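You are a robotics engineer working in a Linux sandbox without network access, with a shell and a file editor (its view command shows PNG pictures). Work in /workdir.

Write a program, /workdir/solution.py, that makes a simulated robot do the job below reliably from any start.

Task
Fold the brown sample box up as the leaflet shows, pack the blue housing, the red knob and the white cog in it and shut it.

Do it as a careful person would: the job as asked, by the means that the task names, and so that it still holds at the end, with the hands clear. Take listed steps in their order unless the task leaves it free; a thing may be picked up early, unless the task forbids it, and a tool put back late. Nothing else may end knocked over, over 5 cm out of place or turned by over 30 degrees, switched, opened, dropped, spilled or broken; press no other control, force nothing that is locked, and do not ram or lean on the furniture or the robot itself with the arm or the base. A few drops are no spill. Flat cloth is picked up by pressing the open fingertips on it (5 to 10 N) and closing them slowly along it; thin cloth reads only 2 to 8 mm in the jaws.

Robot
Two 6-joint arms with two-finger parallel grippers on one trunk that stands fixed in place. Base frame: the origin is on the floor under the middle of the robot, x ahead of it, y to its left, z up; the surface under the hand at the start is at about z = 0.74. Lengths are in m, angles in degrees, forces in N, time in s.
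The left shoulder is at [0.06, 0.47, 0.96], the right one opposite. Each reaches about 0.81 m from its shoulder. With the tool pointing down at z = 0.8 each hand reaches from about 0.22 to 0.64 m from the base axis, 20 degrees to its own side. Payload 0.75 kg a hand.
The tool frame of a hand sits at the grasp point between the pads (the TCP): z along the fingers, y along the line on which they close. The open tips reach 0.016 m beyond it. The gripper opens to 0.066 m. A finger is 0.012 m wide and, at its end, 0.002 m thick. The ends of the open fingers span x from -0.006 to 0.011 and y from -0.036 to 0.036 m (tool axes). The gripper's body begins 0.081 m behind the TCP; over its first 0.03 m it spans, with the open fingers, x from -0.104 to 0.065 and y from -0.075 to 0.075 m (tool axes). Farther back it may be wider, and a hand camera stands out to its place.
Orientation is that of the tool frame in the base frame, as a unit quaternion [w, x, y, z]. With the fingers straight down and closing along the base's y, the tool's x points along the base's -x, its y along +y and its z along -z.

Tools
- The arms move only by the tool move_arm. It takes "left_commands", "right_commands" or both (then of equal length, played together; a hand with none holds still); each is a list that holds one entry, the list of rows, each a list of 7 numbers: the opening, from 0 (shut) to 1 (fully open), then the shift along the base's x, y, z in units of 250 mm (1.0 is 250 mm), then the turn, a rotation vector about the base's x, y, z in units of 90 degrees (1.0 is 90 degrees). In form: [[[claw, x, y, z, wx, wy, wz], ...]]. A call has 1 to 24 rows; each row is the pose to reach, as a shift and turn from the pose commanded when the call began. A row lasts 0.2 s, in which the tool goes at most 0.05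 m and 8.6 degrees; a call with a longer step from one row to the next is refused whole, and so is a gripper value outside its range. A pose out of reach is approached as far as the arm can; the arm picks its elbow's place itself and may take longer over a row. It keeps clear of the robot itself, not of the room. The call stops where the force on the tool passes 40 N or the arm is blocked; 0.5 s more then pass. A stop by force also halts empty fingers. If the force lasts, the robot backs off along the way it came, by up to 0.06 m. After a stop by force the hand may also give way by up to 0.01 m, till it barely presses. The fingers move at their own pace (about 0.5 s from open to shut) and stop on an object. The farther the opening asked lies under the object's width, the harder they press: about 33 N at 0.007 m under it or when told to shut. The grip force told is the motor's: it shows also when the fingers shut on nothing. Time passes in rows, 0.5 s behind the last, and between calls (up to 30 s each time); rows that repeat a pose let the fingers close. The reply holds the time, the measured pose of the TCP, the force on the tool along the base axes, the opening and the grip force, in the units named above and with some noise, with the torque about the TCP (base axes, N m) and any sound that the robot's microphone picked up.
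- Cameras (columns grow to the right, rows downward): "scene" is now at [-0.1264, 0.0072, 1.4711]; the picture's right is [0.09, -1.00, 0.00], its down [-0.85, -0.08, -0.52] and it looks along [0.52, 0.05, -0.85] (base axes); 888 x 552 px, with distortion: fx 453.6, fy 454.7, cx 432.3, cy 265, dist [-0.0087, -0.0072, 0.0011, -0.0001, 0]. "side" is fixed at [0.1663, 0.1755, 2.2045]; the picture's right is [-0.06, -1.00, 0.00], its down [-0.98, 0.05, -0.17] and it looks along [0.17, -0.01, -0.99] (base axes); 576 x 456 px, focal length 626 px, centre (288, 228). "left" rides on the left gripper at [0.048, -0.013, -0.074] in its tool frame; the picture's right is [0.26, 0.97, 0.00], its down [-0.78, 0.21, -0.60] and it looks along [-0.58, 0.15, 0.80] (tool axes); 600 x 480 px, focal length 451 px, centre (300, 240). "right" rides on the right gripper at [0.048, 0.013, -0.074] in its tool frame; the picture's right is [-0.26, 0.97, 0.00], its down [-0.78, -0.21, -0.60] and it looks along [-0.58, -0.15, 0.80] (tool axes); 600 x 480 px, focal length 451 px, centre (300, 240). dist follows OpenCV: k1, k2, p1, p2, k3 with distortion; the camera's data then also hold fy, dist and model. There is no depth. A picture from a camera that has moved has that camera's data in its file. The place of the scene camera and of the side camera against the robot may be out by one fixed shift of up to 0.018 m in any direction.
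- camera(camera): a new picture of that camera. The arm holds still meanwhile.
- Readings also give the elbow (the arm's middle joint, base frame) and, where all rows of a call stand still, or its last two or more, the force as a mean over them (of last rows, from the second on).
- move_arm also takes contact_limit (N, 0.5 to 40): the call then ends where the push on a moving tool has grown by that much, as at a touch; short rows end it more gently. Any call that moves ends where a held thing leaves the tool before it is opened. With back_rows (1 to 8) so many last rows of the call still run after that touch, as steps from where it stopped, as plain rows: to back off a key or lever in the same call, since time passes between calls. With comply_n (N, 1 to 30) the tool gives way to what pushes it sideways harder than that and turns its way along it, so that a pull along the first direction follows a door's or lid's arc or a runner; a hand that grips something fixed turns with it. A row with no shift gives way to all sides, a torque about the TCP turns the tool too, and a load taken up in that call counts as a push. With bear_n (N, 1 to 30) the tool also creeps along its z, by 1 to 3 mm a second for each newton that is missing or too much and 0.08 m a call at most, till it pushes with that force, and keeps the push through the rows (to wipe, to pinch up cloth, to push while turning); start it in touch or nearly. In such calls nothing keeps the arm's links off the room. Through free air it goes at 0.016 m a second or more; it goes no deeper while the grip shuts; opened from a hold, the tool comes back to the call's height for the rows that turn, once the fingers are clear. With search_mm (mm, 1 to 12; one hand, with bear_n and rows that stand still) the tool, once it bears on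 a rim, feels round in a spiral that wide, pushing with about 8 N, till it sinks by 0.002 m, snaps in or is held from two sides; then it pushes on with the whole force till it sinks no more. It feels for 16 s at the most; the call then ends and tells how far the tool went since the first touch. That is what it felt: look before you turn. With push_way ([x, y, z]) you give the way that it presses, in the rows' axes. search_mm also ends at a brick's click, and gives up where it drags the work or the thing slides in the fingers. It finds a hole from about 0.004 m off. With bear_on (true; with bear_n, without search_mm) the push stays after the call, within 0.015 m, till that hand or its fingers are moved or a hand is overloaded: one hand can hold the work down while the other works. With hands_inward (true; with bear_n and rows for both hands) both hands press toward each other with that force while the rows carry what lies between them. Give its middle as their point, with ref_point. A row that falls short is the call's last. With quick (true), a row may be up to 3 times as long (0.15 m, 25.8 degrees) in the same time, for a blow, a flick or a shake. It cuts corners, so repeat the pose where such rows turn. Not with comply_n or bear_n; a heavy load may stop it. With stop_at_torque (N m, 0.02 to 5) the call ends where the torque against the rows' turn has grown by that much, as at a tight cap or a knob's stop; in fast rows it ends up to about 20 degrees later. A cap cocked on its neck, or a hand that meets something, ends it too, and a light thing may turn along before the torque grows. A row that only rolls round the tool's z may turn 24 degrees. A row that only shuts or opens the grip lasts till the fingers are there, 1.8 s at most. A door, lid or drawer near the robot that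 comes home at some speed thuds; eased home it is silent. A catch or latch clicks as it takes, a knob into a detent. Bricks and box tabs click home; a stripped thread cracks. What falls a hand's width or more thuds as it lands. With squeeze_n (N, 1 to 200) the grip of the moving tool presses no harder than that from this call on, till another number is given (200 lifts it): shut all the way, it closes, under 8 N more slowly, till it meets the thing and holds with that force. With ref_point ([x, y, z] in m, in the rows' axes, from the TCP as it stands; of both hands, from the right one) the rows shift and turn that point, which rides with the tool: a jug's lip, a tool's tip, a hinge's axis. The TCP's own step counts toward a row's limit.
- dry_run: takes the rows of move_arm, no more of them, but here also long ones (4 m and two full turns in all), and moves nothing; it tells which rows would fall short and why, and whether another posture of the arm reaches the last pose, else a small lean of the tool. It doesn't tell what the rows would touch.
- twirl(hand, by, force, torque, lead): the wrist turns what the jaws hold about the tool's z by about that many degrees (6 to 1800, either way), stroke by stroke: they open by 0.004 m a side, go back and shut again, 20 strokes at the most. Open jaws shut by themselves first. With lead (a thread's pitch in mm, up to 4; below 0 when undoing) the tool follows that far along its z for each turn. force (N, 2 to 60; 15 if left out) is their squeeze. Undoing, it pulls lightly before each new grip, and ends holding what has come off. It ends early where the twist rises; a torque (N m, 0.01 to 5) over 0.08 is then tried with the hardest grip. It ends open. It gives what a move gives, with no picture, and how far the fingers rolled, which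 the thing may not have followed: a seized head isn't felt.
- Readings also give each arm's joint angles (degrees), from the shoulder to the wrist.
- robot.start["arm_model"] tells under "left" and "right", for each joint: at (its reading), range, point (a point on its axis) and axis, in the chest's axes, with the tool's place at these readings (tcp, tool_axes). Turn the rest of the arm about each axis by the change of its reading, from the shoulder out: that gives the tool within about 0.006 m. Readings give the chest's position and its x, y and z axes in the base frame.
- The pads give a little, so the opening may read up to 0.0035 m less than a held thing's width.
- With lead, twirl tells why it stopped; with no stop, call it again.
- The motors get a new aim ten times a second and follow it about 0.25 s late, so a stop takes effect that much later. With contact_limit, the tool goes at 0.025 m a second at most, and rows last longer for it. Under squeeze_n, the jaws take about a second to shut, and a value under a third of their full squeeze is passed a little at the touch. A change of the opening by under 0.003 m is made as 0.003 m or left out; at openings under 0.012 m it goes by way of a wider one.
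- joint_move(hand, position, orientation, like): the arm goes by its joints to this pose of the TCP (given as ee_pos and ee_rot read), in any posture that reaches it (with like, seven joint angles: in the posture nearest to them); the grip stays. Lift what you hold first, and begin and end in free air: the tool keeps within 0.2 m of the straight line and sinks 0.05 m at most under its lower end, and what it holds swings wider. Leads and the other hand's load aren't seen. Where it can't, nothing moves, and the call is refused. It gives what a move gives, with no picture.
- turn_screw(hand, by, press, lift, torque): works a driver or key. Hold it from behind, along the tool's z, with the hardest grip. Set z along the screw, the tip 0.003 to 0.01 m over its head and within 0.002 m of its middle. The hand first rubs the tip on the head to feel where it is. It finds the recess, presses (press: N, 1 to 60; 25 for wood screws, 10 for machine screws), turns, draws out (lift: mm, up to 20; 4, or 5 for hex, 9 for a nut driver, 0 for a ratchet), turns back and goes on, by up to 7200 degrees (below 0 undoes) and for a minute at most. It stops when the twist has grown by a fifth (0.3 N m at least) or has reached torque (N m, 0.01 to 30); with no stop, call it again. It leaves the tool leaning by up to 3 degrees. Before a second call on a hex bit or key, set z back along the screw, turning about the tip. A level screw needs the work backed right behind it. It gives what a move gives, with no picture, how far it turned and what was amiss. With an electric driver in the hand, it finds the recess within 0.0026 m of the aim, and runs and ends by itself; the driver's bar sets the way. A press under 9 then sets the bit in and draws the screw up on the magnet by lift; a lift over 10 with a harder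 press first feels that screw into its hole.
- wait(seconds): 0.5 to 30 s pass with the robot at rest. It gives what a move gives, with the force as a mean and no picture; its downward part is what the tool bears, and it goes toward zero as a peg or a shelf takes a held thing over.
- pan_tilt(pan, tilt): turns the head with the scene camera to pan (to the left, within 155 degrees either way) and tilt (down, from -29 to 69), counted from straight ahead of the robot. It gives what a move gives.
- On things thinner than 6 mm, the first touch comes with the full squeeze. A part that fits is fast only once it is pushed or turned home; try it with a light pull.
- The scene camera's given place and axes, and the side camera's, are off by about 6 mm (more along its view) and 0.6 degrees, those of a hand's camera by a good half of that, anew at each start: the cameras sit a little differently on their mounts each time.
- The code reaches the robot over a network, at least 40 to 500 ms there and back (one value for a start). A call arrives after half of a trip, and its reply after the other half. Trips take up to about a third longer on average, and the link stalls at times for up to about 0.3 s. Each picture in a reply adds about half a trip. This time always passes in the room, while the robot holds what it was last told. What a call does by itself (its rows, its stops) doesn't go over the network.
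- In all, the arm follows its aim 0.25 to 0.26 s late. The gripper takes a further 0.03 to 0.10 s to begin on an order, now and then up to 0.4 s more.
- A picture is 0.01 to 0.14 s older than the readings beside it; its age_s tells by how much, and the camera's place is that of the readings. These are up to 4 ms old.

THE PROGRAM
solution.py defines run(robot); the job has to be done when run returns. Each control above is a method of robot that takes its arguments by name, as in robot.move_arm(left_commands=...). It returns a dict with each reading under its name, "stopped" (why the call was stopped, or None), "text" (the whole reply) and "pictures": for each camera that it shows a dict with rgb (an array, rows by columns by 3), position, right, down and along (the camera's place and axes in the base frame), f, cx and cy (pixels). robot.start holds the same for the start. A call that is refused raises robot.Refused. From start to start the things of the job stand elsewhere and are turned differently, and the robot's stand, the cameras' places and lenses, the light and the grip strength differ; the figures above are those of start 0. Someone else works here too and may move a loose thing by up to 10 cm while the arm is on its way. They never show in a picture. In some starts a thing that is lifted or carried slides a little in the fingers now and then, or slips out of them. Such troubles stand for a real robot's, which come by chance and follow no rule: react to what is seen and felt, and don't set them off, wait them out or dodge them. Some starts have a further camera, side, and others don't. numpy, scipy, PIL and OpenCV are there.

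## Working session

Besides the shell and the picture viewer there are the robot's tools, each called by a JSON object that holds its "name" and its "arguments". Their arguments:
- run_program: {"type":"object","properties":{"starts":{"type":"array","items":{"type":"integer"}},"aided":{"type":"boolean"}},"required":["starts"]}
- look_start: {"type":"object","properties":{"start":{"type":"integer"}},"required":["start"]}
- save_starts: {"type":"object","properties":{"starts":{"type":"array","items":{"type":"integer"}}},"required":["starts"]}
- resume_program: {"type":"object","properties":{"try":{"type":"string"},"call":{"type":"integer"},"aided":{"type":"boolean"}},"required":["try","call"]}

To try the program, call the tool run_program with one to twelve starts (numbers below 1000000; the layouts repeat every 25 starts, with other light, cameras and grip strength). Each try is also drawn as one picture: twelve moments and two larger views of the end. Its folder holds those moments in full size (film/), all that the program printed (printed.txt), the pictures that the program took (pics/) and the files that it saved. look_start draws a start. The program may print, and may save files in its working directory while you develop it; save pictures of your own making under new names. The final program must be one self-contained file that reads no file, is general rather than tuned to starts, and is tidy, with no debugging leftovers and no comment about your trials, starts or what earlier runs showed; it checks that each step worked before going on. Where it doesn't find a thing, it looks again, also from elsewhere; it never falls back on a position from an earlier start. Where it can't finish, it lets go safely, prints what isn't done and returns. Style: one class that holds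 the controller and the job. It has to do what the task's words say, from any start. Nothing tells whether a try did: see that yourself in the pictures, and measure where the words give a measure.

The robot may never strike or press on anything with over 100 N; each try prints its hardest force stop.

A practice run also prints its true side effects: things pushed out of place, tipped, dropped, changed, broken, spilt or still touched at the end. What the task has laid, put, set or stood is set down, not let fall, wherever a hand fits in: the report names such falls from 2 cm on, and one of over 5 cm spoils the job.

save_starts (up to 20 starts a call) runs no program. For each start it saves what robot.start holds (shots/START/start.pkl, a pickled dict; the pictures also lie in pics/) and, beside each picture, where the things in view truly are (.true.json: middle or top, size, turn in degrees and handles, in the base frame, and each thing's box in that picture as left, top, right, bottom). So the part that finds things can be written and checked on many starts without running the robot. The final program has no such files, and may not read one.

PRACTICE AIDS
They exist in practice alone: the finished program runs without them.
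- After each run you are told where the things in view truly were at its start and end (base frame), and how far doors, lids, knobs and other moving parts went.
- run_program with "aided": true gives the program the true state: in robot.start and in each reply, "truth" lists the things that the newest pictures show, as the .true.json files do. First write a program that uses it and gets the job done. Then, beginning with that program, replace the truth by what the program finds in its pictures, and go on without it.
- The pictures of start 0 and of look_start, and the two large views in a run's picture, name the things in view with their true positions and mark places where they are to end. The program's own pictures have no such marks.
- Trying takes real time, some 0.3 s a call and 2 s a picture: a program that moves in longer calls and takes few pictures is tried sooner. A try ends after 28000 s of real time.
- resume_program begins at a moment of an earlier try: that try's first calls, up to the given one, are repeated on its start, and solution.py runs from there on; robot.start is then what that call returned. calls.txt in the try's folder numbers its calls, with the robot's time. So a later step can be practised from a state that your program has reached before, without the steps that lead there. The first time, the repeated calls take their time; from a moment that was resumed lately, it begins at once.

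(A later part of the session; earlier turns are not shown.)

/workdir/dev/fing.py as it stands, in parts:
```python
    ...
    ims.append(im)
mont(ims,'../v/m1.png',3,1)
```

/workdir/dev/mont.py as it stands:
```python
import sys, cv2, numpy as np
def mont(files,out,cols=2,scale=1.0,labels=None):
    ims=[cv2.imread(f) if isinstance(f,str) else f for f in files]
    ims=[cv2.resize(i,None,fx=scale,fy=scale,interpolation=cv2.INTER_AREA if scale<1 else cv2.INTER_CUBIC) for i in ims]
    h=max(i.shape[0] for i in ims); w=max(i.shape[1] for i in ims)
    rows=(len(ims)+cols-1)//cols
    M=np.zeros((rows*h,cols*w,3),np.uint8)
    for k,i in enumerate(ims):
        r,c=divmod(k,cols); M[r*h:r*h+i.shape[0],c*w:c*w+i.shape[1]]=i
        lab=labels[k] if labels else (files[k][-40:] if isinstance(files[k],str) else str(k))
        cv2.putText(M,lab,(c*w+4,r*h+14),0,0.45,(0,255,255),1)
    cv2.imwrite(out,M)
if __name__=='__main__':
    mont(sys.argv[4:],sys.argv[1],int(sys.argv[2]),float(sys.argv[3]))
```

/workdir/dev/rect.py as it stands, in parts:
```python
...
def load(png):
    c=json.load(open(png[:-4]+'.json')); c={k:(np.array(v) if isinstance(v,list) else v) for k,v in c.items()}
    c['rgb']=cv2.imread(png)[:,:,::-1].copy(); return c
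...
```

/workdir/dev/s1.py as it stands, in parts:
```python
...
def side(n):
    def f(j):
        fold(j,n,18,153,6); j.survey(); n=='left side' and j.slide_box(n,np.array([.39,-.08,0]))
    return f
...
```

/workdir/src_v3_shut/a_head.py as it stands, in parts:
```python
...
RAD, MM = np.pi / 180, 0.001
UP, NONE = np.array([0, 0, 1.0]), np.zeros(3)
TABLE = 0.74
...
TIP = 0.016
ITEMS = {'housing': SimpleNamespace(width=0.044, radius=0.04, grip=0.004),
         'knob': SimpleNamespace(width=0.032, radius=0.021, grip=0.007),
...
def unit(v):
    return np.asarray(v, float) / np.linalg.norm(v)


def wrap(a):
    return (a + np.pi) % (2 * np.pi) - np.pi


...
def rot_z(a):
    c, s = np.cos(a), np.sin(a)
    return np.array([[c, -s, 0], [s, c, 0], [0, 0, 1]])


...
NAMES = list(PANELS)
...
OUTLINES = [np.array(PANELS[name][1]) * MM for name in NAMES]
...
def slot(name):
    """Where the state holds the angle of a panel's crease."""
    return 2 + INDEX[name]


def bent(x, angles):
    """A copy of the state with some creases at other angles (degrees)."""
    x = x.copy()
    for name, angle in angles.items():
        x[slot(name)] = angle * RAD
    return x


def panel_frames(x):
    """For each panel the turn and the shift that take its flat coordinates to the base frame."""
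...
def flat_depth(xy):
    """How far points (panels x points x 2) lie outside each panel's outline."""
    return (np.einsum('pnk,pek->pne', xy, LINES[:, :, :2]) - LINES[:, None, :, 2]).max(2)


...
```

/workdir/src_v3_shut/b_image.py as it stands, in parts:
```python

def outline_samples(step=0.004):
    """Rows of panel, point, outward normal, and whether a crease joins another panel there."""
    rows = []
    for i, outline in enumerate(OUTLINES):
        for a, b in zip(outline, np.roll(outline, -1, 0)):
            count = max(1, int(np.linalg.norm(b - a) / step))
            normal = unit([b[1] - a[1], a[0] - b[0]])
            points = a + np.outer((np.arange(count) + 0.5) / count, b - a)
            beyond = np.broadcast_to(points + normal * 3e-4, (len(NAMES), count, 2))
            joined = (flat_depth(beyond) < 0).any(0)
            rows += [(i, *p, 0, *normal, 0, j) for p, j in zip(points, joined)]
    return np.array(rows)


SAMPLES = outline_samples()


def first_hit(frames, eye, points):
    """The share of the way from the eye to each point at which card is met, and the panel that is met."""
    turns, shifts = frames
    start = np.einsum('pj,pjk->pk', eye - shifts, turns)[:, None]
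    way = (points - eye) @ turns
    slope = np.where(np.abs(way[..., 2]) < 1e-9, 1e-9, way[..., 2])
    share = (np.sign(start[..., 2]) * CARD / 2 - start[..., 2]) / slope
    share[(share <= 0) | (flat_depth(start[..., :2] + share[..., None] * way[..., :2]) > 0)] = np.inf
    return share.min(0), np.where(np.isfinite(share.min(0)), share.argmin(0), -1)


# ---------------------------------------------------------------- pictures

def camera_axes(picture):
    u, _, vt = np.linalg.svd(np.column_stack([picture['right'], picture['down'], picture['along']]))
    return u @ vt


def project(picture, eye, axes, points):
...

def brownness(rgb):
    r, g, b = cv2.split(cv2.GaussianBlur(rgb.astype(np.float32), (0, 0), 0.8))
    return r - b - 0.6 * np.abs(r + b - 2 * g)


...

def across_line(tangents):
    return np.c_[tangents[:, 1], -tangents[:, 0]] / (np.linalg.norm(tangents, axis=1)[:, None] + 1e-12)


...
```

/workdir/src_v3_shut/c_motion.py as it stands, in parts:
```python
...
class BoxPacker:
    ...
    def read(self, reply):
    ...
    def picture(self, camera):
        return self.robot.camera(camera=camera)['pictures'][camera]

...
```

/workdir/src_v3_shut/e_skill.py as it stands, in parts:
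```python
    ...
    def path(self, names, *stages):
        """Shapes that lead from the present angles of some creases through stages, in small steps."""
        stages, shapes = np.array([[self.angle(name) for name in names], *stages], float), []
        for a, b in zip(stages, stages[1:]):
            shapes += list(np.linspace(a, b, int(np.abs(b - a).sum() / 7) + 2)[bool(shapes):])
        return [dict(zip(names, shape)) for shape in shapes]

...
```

```bash
cd /workdir && cat > dev/data.py <<'E'
import sys,glob,pickle,json,os
sys.path.insert(0,'/workdir/dev')
exec(''.join(open(f).read() for f in sorted(glob.glob('/workdir/src/[a-f]_*.py'))))
from mont import mont
np.set_printoptions(suppress=True,linewidth=200,precision=3)
def shots(run):
    """camera calls of a run: (camera, picture, truth dict, state dict, log entry)"""
    L=[e for e in pickle.load(open(run+'/log.pkl','rb')) if e['state'] is not None]
    fs=sorted([f for f in glob.glob(run+'/pics/*.png') if not os.path.basename(f).startswith('000')],key=lambda f:int(os.path.basename(f).split('_')[0]))[-len(L):]
    for e,f in zip(L,fs):
        (c,p),=e['cams'].items(); assert c in f,(c,f)
        yield c,dict(p,rgb=cv2.imread(f)[...,::-1].copy(),file=f),e['T'],pickle.loads(e['state']),e
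def true_x(T):
    x=np.zeros(35); b=T['brown sample box']; x[:3]=[*b['centre'][:2],b['yaw']*RAD]
    for n,t in T.items():
        if 'now' in t: x[slot(n[17:])]=t['now']*RAD
    return x
E
python3 - <<'E'
exec(open('/workdir/dev/data.py').read())
ims=[]
for n in (0,1,3,6,7,10):
    c,p,T,S,e=next(shots(f'runs/062_start{n}'))
    ims.append(p['rgb'][...,::-1])
mont(ims,'v/m.png',2,0.9,[str(n) for n in (0,1,3,6,7,10)])
E
```

```text
(no output)
```

View /workdir/v/m.png

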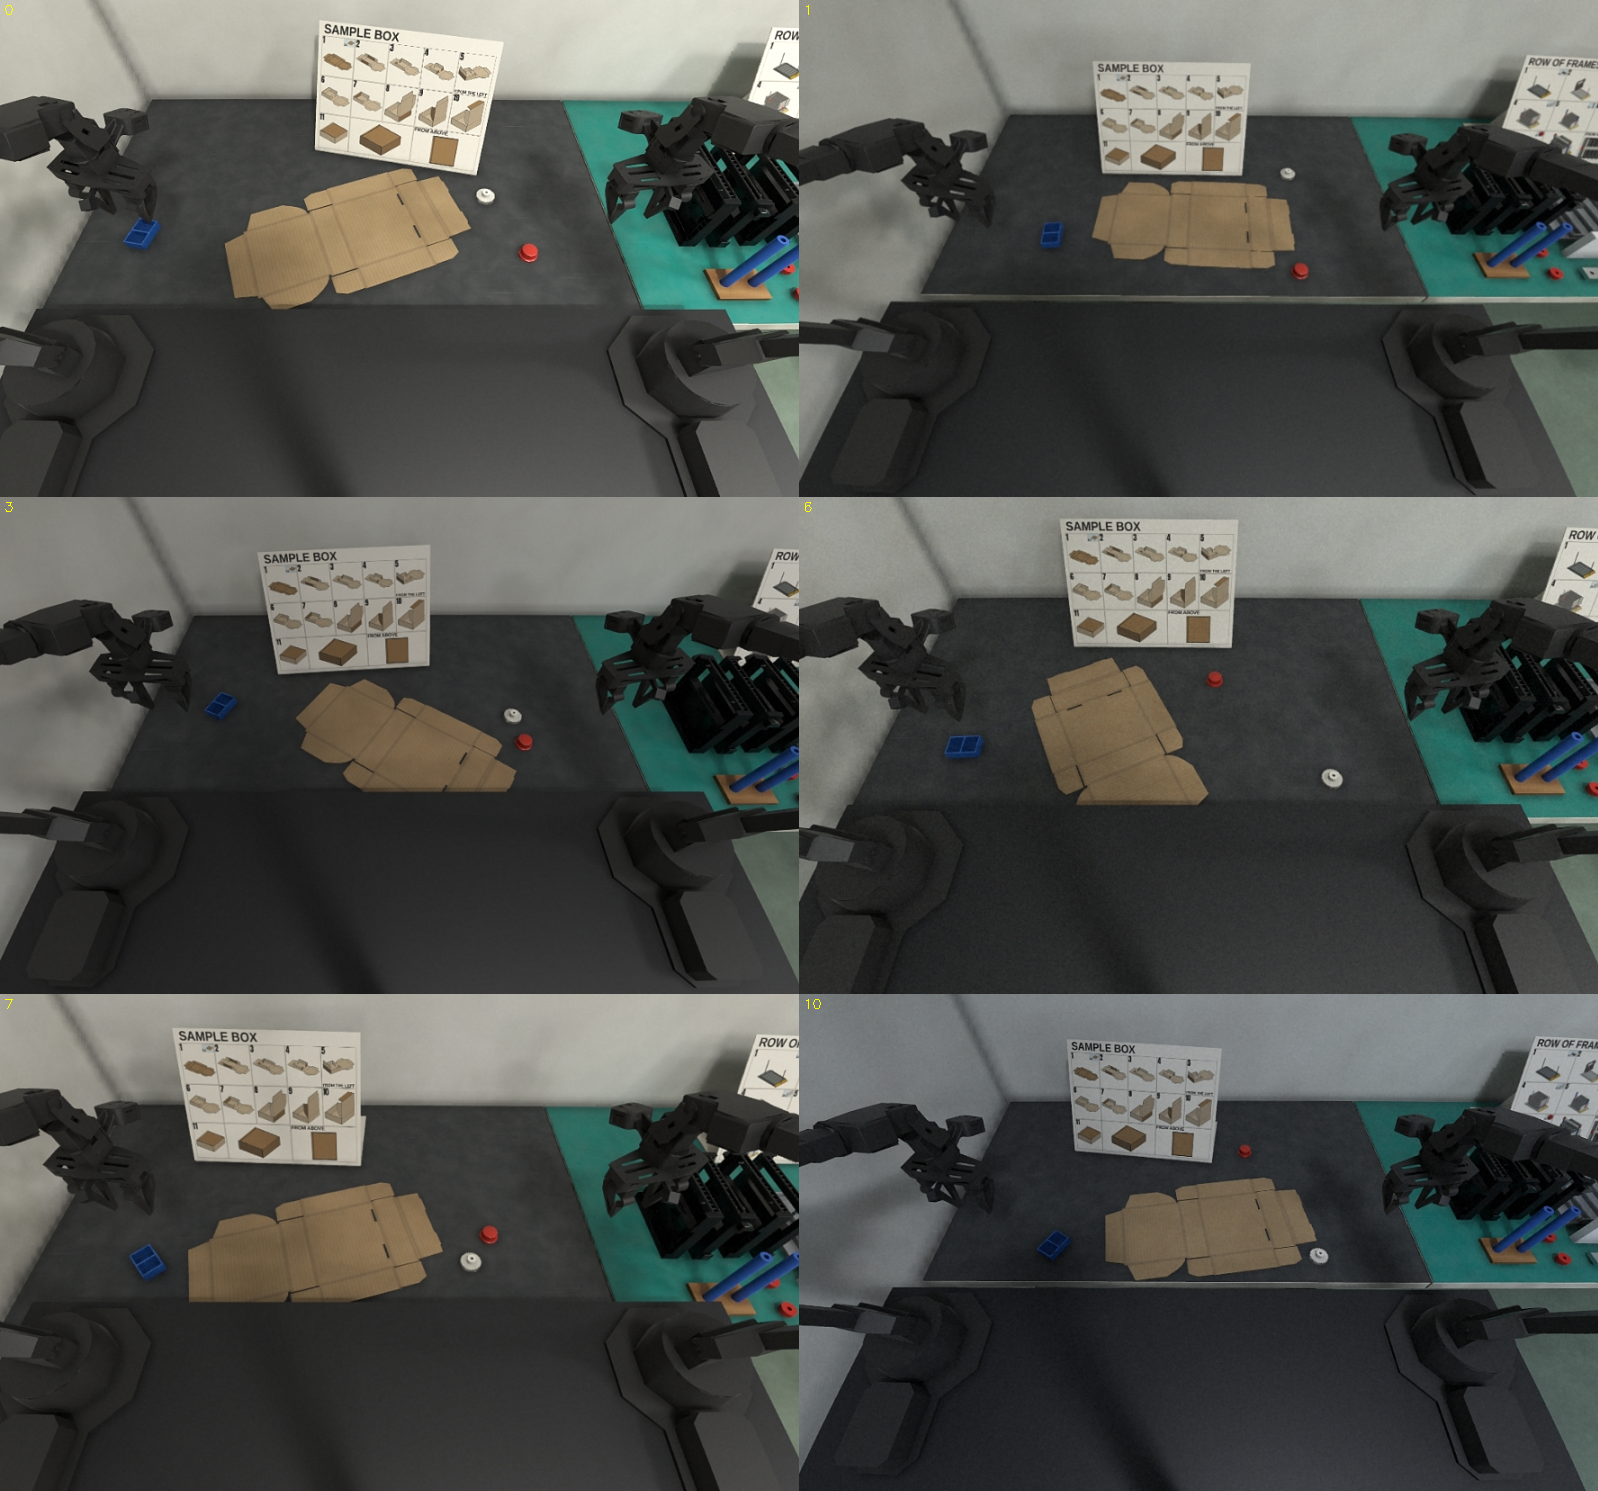

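```bash
cd /workdir && python3 - <<'E'
exec(open('/workdir/dev/data.py').read())
ims=[]
for n in (0,3,10):
    L=list(shots(f'runs/062_start{n}'))
    ims+=[p['rgb'][...,::-1] for c,p,T,S,e in L[-3:]]
mont(ims,'v/m.png',5,0.5,['']*9)
ims=[];lab=[]
for r in sorted(glob.glob('runs/04[4-9]_*')+glob.glob('runs/05[0-4]_*')):
    try: L=[s for s in shots(r) if s[0]=='scene']
    except Exception as e: print(r,repr(e)); continue
    print(r,len(L))
    for c,p,T,S,e in L[::4]:
        ims.append(p['rgb'][180:350,290:600,::-1]); lab.append(p['file'][5:8]+p['file'][-14:-10])
mont(ims[::max(1,len(ims)//9)][:9],'v/m1.png',3,1.6,lab[::max(1,len(ims)//9)])
E
```

```text
runs/044_start4 8
runs/045_start4 7
runs/046_start4 6
runs/047_start4 1
runs/048_start4 FileNotFoundError(2, 'No such file or directory')
runs/049_start4 1
runs/050_start4 3
runs/051_start4 FileNotFoundError(2, 'No such file or directory')
runs/052_start4 0
runs/053_start4 1
runs/054_start4 12
```

View /workdir/v/m.png

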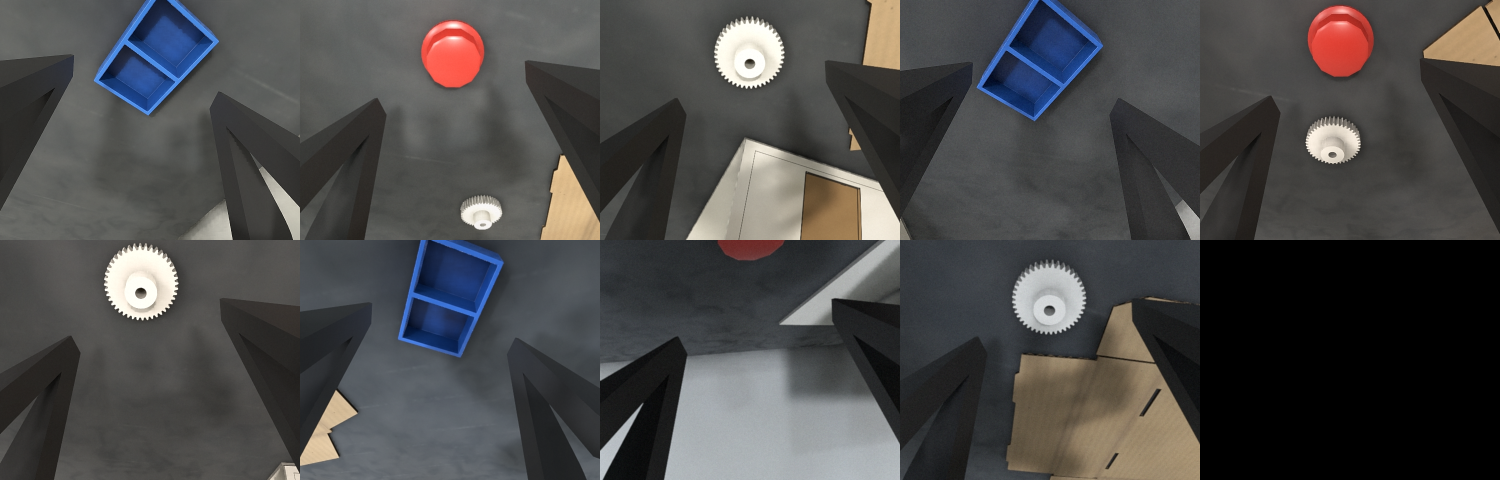

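View /workdir/v/m1.png

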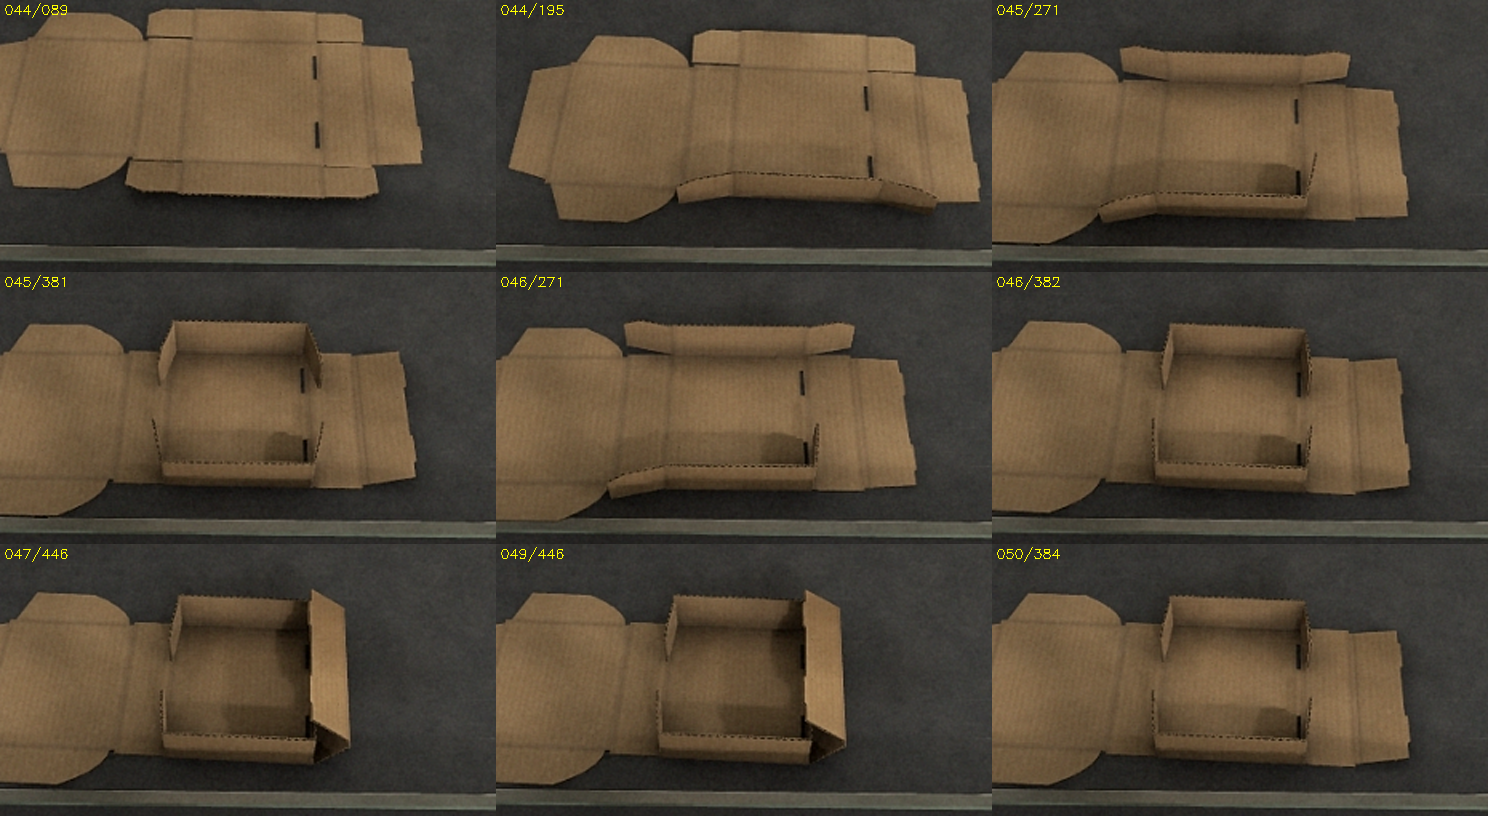

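```bash
cd /workdir && python3 - <<'E'
s=open('src/b_image.py').read()
a=s.index('def brownness'); b=s.index('def across_line')
s=s[:a]+'''def tints(rgb):
    """Pictures of what tells the things apart: colours, and the dark lines that the card's cut edges make."""
    r, g, b = cv2.split(cv2.GaussianBlur(rgb.astype(np.float32), (0, 0), 0.8))
    brown, around = r - b - np.abs(r + b - 2 * g), cv2.GaussianBlur(r, (0, 0), 2.5)
    low, high = np.minimum(np.minimum(r, g), b), np.maximum(np.maximum(r, g), b)
    grey = high - low < 0.28 * high
    return SimpleNamespace(
        brown=brown, card=np.clip((brown / (r + g + b + 40) - 0.06) / 0.025, -1, 1),
        line=np.clip((around - r) / (around + 10), -0.2, 0.2), light=low * grey,
        mat=(g > 1.5 * r + 8) & (g > 0.85 * b), housing=(b > 1.8 * r + 12) & (b > 1.3 * g),
        knob=(r > 1.9 * np.maximum(g, b)) & (g < 1.45 * b + 6) & (r > 35))


def find_edges(image, pixels, normals, reach, mask=None, ridge=False):
    """The steepest fall (or highest ridge) of an image along each normal within reach of each pixel, and its height."""
    steps = np.arange(-reach - 1.5, reach + 1.6, 0.5)
    line = pixels[:, None] + normals[:, None] * steps[None, :, None]
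    at = [line[..., 1], line[..., 0]]
    values = map_coordinates(image, at, order=1, cval=np.nan)
    if mask is not None:
        values[map_coordinates(mask, at, order=0) > 0] = np.nan
    fall = np.nan_to_num(values[:, 2:-2] if ridge else values[:, :-4] - values[:, 4:])
    peak, rows = fall.argmax(1), np.arange(len(fall))
    k = np.clip(peak, 1, fall.shape[1] - 2)
    a, b, c = fall[rows, k - 1], fall[rows, k], fall[rows, k + 1]
    shift = steps[k + 2] + 0.25 * np.clip((a - c) / np.minimum(a - 2 * b + c, -1e-6), -1, 1)
    return pixels + normals * shift[:, None], b * (peak == k)


'''+s[b:]
s=s.replace('''    return np.array(rows)


SAMPLES = outline_samples()
''','''    return np.array(rows)


SAMPLES = outline_samples()
''')
a=s.index('def outline_samples'); b=s.index('def first_hit')
s=s[:a]+'''def cut_edges(step=0.004):
    """Points along the blank's cut edges: their panels, flat coordinates and outward normals."""
    rows = []
    for i, outline in enumerate(OUTLINES):
        for a, b in zip(outline, np.roll(outline, -1, 0)):
            count = max(1, int(np.linalg.norm(b - a) / step))
            normal = unit([b[1] - a[1], a[0] - b[0]])
            points = a + np.outer((np.arange(count) + 0.5) / count, b - a)
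            beyond = np.broadcast_to(points + normal * 3e-4, (len(NAMES), count, 2))
            rows += [(i, *p, 0, *normal, 0) for p in points[(flat_depth(beyond) > 0).all(0)]]
    rows = np.array(rows)
    return rows[:, 0].astype(int), rows[:, 1:4], rows[:, 4:]


EDGE_PANELS, EDGE_POINTS, EDGE_NORMALS = cut_edges()


def on_edges(frames, points=EDGE_POINTS):
    return np.einsum('nij,nj->ni', frames[0][EDGE_PANELS], points) + frames[1][EDGE_PANELS]


'''+s[b:]
s=s.replace('''def tints(rgb)''','''def rays(picture, axes, pixels):
    lens = np.array([[picture['f'], 0, picture['cx']], [0, picture.get('fy', picture['f']), picture['cy']], [0, 0, 1]])
    flat = cv2.undistortPoints(np.array(pixels, float).reshape(-1, 1, 2), lens, np.array(picture.get('dist') or [0.0] * 5))
    return np.c_[flat[:, 0], np.ones(len(flat))] @ axes.T


def on_level(eye, ways, height):
    """Where lines from the eye meet a level."""
    return eye + ways * ((height - eye[2]) / np.minimum(ways[:, 2], -1e-6))[:, None]


def tints(rgb)''')
s+='''

# ---------------------------------------------------------------- the table seen from above

CELL = 0.002
MAP_X, MAP_Y = np.arange(0.1, 0.9, CELL), np.arange(-0.76, 0.76, CELL)


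def top_view(picture, eye, axes):
    """The tints of a picture laid out on the table: rows along x, columns along y."""
    points = np.stack(np.broadcast_arrays(MAP_X[:, None], MAP_Y, TABLE), -1)
    pixels = project(picture, eye, axes, points.reshape(-1, 3)).astype(np.float32).reshape(*points.shape[:2], 2)
    view = SimpleNamespace(**{key: cv2.remap(image.astype(np.float32), pixels, None, cv2.INTER_LINEAR)
                              for key, image in vars(tints(picture['rgb'])).items()})
    view.eye, view.rim = eye, eye[0] + (DECK[0] - eye[0]) * (eye[2] - TABLE) / (eye[2] - DECK[1]) + 0.008
    view.card[MAP_X < view.rim] = 0
    view.dark = np.median(view.light[100:250, 150:-150][view.light[100:250, 150:-150] > 0])
    return view


def cells(eye, points):
    """Where points appear in the top view (column, row)."""
    return (on_level(eye, points - eye, TABLE)[:, 1::-1] - [MAP_Y[0], MAP_X[0]]) / CELL


def silhouette(view, frames):
    mask = np.zeros(view.card.shape, np.uint8)
    for outline, R, t in zip(OUTLINES, *frames):
        cv2.fillConvexPoly(mask, (cells(view.eye, outline @ R[:, :2].T + t) * 8).astype(np.int32), 1, shift=3)
    return mask


def agreement(view, x):
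    """How well a state explains the brown area and the dark lines of a top view."""
    frames = panel_frames(x)
    rim = on_edges(frames)
    facing = ((on_edges(frames, EDGE_POINTS + EDGE_NORMALS) - rim) * (view.eye - rim)).sum(1) > 0.3
    rim = rim[facing]
    rim = rim[first_hit(frames, view.eye, rim)[0] > 0.99]
    lines = map_coordinates(view.line, cells(view.eye, rim).T[::-1], order=1)
    return view.card.sum(where=silhouette(view, frames) > 0) + 40 * (lines - 0.03).sum()


def best_pose(view, x, turns):
    """The state with the box turned and shifted to where its silhouette covers the most card."""
    card, found = cv2.copyMakeBorder(view.card[::2, ::2], 50, 0, 0, 0, cv2.BORDER_CONSTANT), []
    for turn in turns:
        y = x.copy()
        y[2] = wrap(x[2] + turn * RAD)
        mask = silhouette(view, panel_frames(y))[::2, ::2]
        column, row, width, height = cv2.boundingRect(mask)
        template = mask[row:row + height, column:column + width].astype(np.float32)
        _, score, _, at = cv2.minMaxLoc(cv2.matchTemplate(card, template, cv2.TM_CCORR))
        y[:2] += np.array([at[1] - 50 - row, at[0] - column]) * 2 * CELL
        found.append((score, y))
    return max(found, key=lambda entry: entry[0])[1]


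def best_bend(view, x, way, steps, toll):
    """The state with some creases turned together along a way (name: share) as the view bears out best."""
    def tried(step):
        return bent(x, {name: np.clip(x[slot(name)] / RAD + share * step, -20 * ('ear' in name), 160)
                        for name, share in way.items()})

    return tried(max(steps, key=lambda step: agreement(view, tried(step)) - toll * min(abs(step), 30)))


def find_leaflet(view):
    """The middle of the leaflet's foot, the way it faces and its half width; None if it is not seen."""
    paper = cv2.morphologyEx((view.light > 1.7 * view.dark).astype(np.uint8), cv2.MORPH_CLOSE, np.ones((5, 5)))
    paper[(MAP_X < 0.35) | (MAP_X > 0.78)] = 0
    paper[:, np.abs(MAP_Y) > 0.55] = 0
    contours = cv2.findContours(paper, cv2.RETR_EXTERNAL, cv2.CHAIN_APPROX_SIMPLE)[0]
    hulls = [cv2.convexHull(contour)[:, 0, ::-1] * CELL + [MAP_X[0], MAP_Y[0]] for contour in contours
             if cv2.contourArea(contour) * CELL ** 2 > 0.008]
    if not hulls:
        return None
    hull = min(hulls, key=lambda hull: hull[:, 0].min())
    hull = cv2.approxPolyDP(hull.astype(np.float32), 0.006, True)[:, 0]
    a, b = max(zip(hull, np.roll(hull, -1, 0)), key=lambda side: abs(side[0][1] - side[1][1]) - 5 * sum(side)[0])
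    along = np.r_[(b - a) * np.sign(b[1] - a[1]), 0]
    return np.r_[(a + b) / 2, TABLE], np.cross(UP, unit(along)), np.linalg.norm(along) / 2 + 0.015


def find_table_edge(view):
    """The x from which on there is surely table: its bright front edge, or else where the deck hides it."""
    rows = (MAP_X > view.rim - 0.01) & (MAP_X < 0.32)
    bright = np.percentile(view.light[rows, 180:-180], 60, axis=1) > 1.2 * view.dark
    return MAP_X[rows][bright].max() + 0.002 if bright.any() else view.rim - 0.015


def find_item(name, picture, eye, axes, near=None):
    """An item's middle and heading from its colour and size in a picture; None if it is not seen."""
    tint, kind = tints(picture['rgb']), ITEMS[name]
    dark = np.percentile(tint.light[tint.light > 0], 40)
    mask = (tint.light > 1.65 * dark if name == 'cog' else getattr(tint, name)).astype(np.uint8)
    best, least = None, 0.45
    for contour in cv2.findContours(mask, cv2.RETR_EXTERNAL, cv2.CHAIN_APPROX_SIMPLE)[0]:
        hull, area = cv2.convexHull(contour), cv2.contourArea(contour)
        if area < 60 or area < 0.7 * cv2.contourArea(hull):
            continue
        column, row, width, height = cv2.boundingRect(hull)
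        seen = on_level(eye, rays(picture, axes, hull), TABLE + 0.01)
        centre = (seen.min(0) + seen.max(0)) / 2
        if (tint.mat[max(row - 8, 0):row + height + 8, max(column - 8, 0):column + width + 8].mean() > 0.3
                or not (0.1 < centre[0] < 0.78 and abs(centre[1]) < 0.68) or np.ptp(seen, axis=0).max() > 0.14):
            continue
        blob = seen[:, :2].astype(np.float32)
        for yaw in np.arange(0, 180, 4 if name == 'housing' else 180) * RAD:
            model = on_level(eye, kind.shape @ rot_z(yaw).T + centre - eye, TABLE + 0.01)
            shift = (seen.min(0) + seen.max(0) - model.min(0) - model.max(0)) / 2
            model = cv2.convexHull((model + shift)[:, :2].astype(np.float32) * 1000)
            common = cv2.intersectConvexConvex(model, blob * 1000)[0]
            misfit = 1 - common / (cv2.contourArea(model) + cv2.contourArea(blob * 1000) - common)
            if near is not None:
                misfit += max(np.linalg.norm(centre - near) - 0.05, 0)
            if misfit < least:
                best, least = SimpleNamespace(centre=centre + shift, yaw=yaw, radius=kind.radius, misfit=misfit), misfit
    return best
'''
open('src/b_image.py','w').write(s)
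s=open('src/a_head.py').read()
a=s.index('ITEMS = {'); b=s.index('# ------')
s=s[:a]+'''DECK = (0.17, 0.83)


def discs(*levels):
    """Points round a turned part, from (diameter, height over its middle) in mm."""
    angles = np.arange(16) * np.pi / 8
    return np.array([(d / 2 * np.cos(a), d / 2 * np.sin(a), z) for d, z in levels for a in angles]) * MM


ITEMS = {'housing': SimpleNamespace(width=0.044, radius=0.04, grip=0.008, place=(0, 32),
                                    shape=np.array(list(product((-33, 33), (-22, 22), (-10, 10)))) * MM),
         'knob': SimpleNamespace(width=0.032, radius=0.021, grip=0.011, place=(42, -27),
                                 shape=discs((40, -10), (40, -6), (30, 10))),
         'cog': SimpleNamespace(width=0.041, radius=0.021, grip=0.006, place=(-42, -27),
                                shape=discs((41, -10), (41, 0), (16, 10)))}


'''+s[b:]
open('src/a_head.py','w').write(s)
E
cat > dev/t1.py <<'E'
exec(open('/workdir/dev/data.py').read())
import time
for r in sorted(glob.glob('runs/062_*'),key=lambda r:int(r.split('start')[1])):
    L=list(shots(r)); c,p,T,S,e=L[0]
    eye,axes=np.array(p['position']),camera_axes(p); t=time.time()
    v=top_view(p,eye,axes); x=np.zeros(35); x[:2]=.5,0
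    y=best_pose(v,x,range(0,360,3)); X=true_x(T); lf=find_leaflet(v)
    out=[]
    for n,full in(('housing','blue housing'),('knob','red knob'),('cog','white cog')):
        it=find_item(n,p,eye,axes)
        out.append(f"{n[0]}:"+(f"{(it.centre-T[full]['centre'])[:2].round(3)*1e3} {it.misfit:.2f}"+(f" y{(it.yaw/RAD-T[full]['yaw']+90)%180-90:.0f}" if n=='housing' else '') if it else 'NONE'))
    print(r[9:],(y-X)[:2].round(3)*1e3,round(wrap(y[2]-X[2])/RAD),'leaf',lf and (lf[0][:2].round(3),round(np.arctan2(-lf[1][1],-lf[1][0])/RAD),round(lf[2],2)),'edge %.3f'%find_table_edge(v),*out,f'{time.time()-t:.1f}s')
E
python3 dev/t1.py
```

```text
Traceback (most recent call last):
  File "/workdir/dev/t1.py", line 10, in <module>
    it=find_item(n,p,eye,axes)
  File "<string>", line 511, in find_item
  File "<string>", line 317, in rays
ValueError: The truth value of an array with more than one element is ambiguous. Use a.any() or a.all()
```

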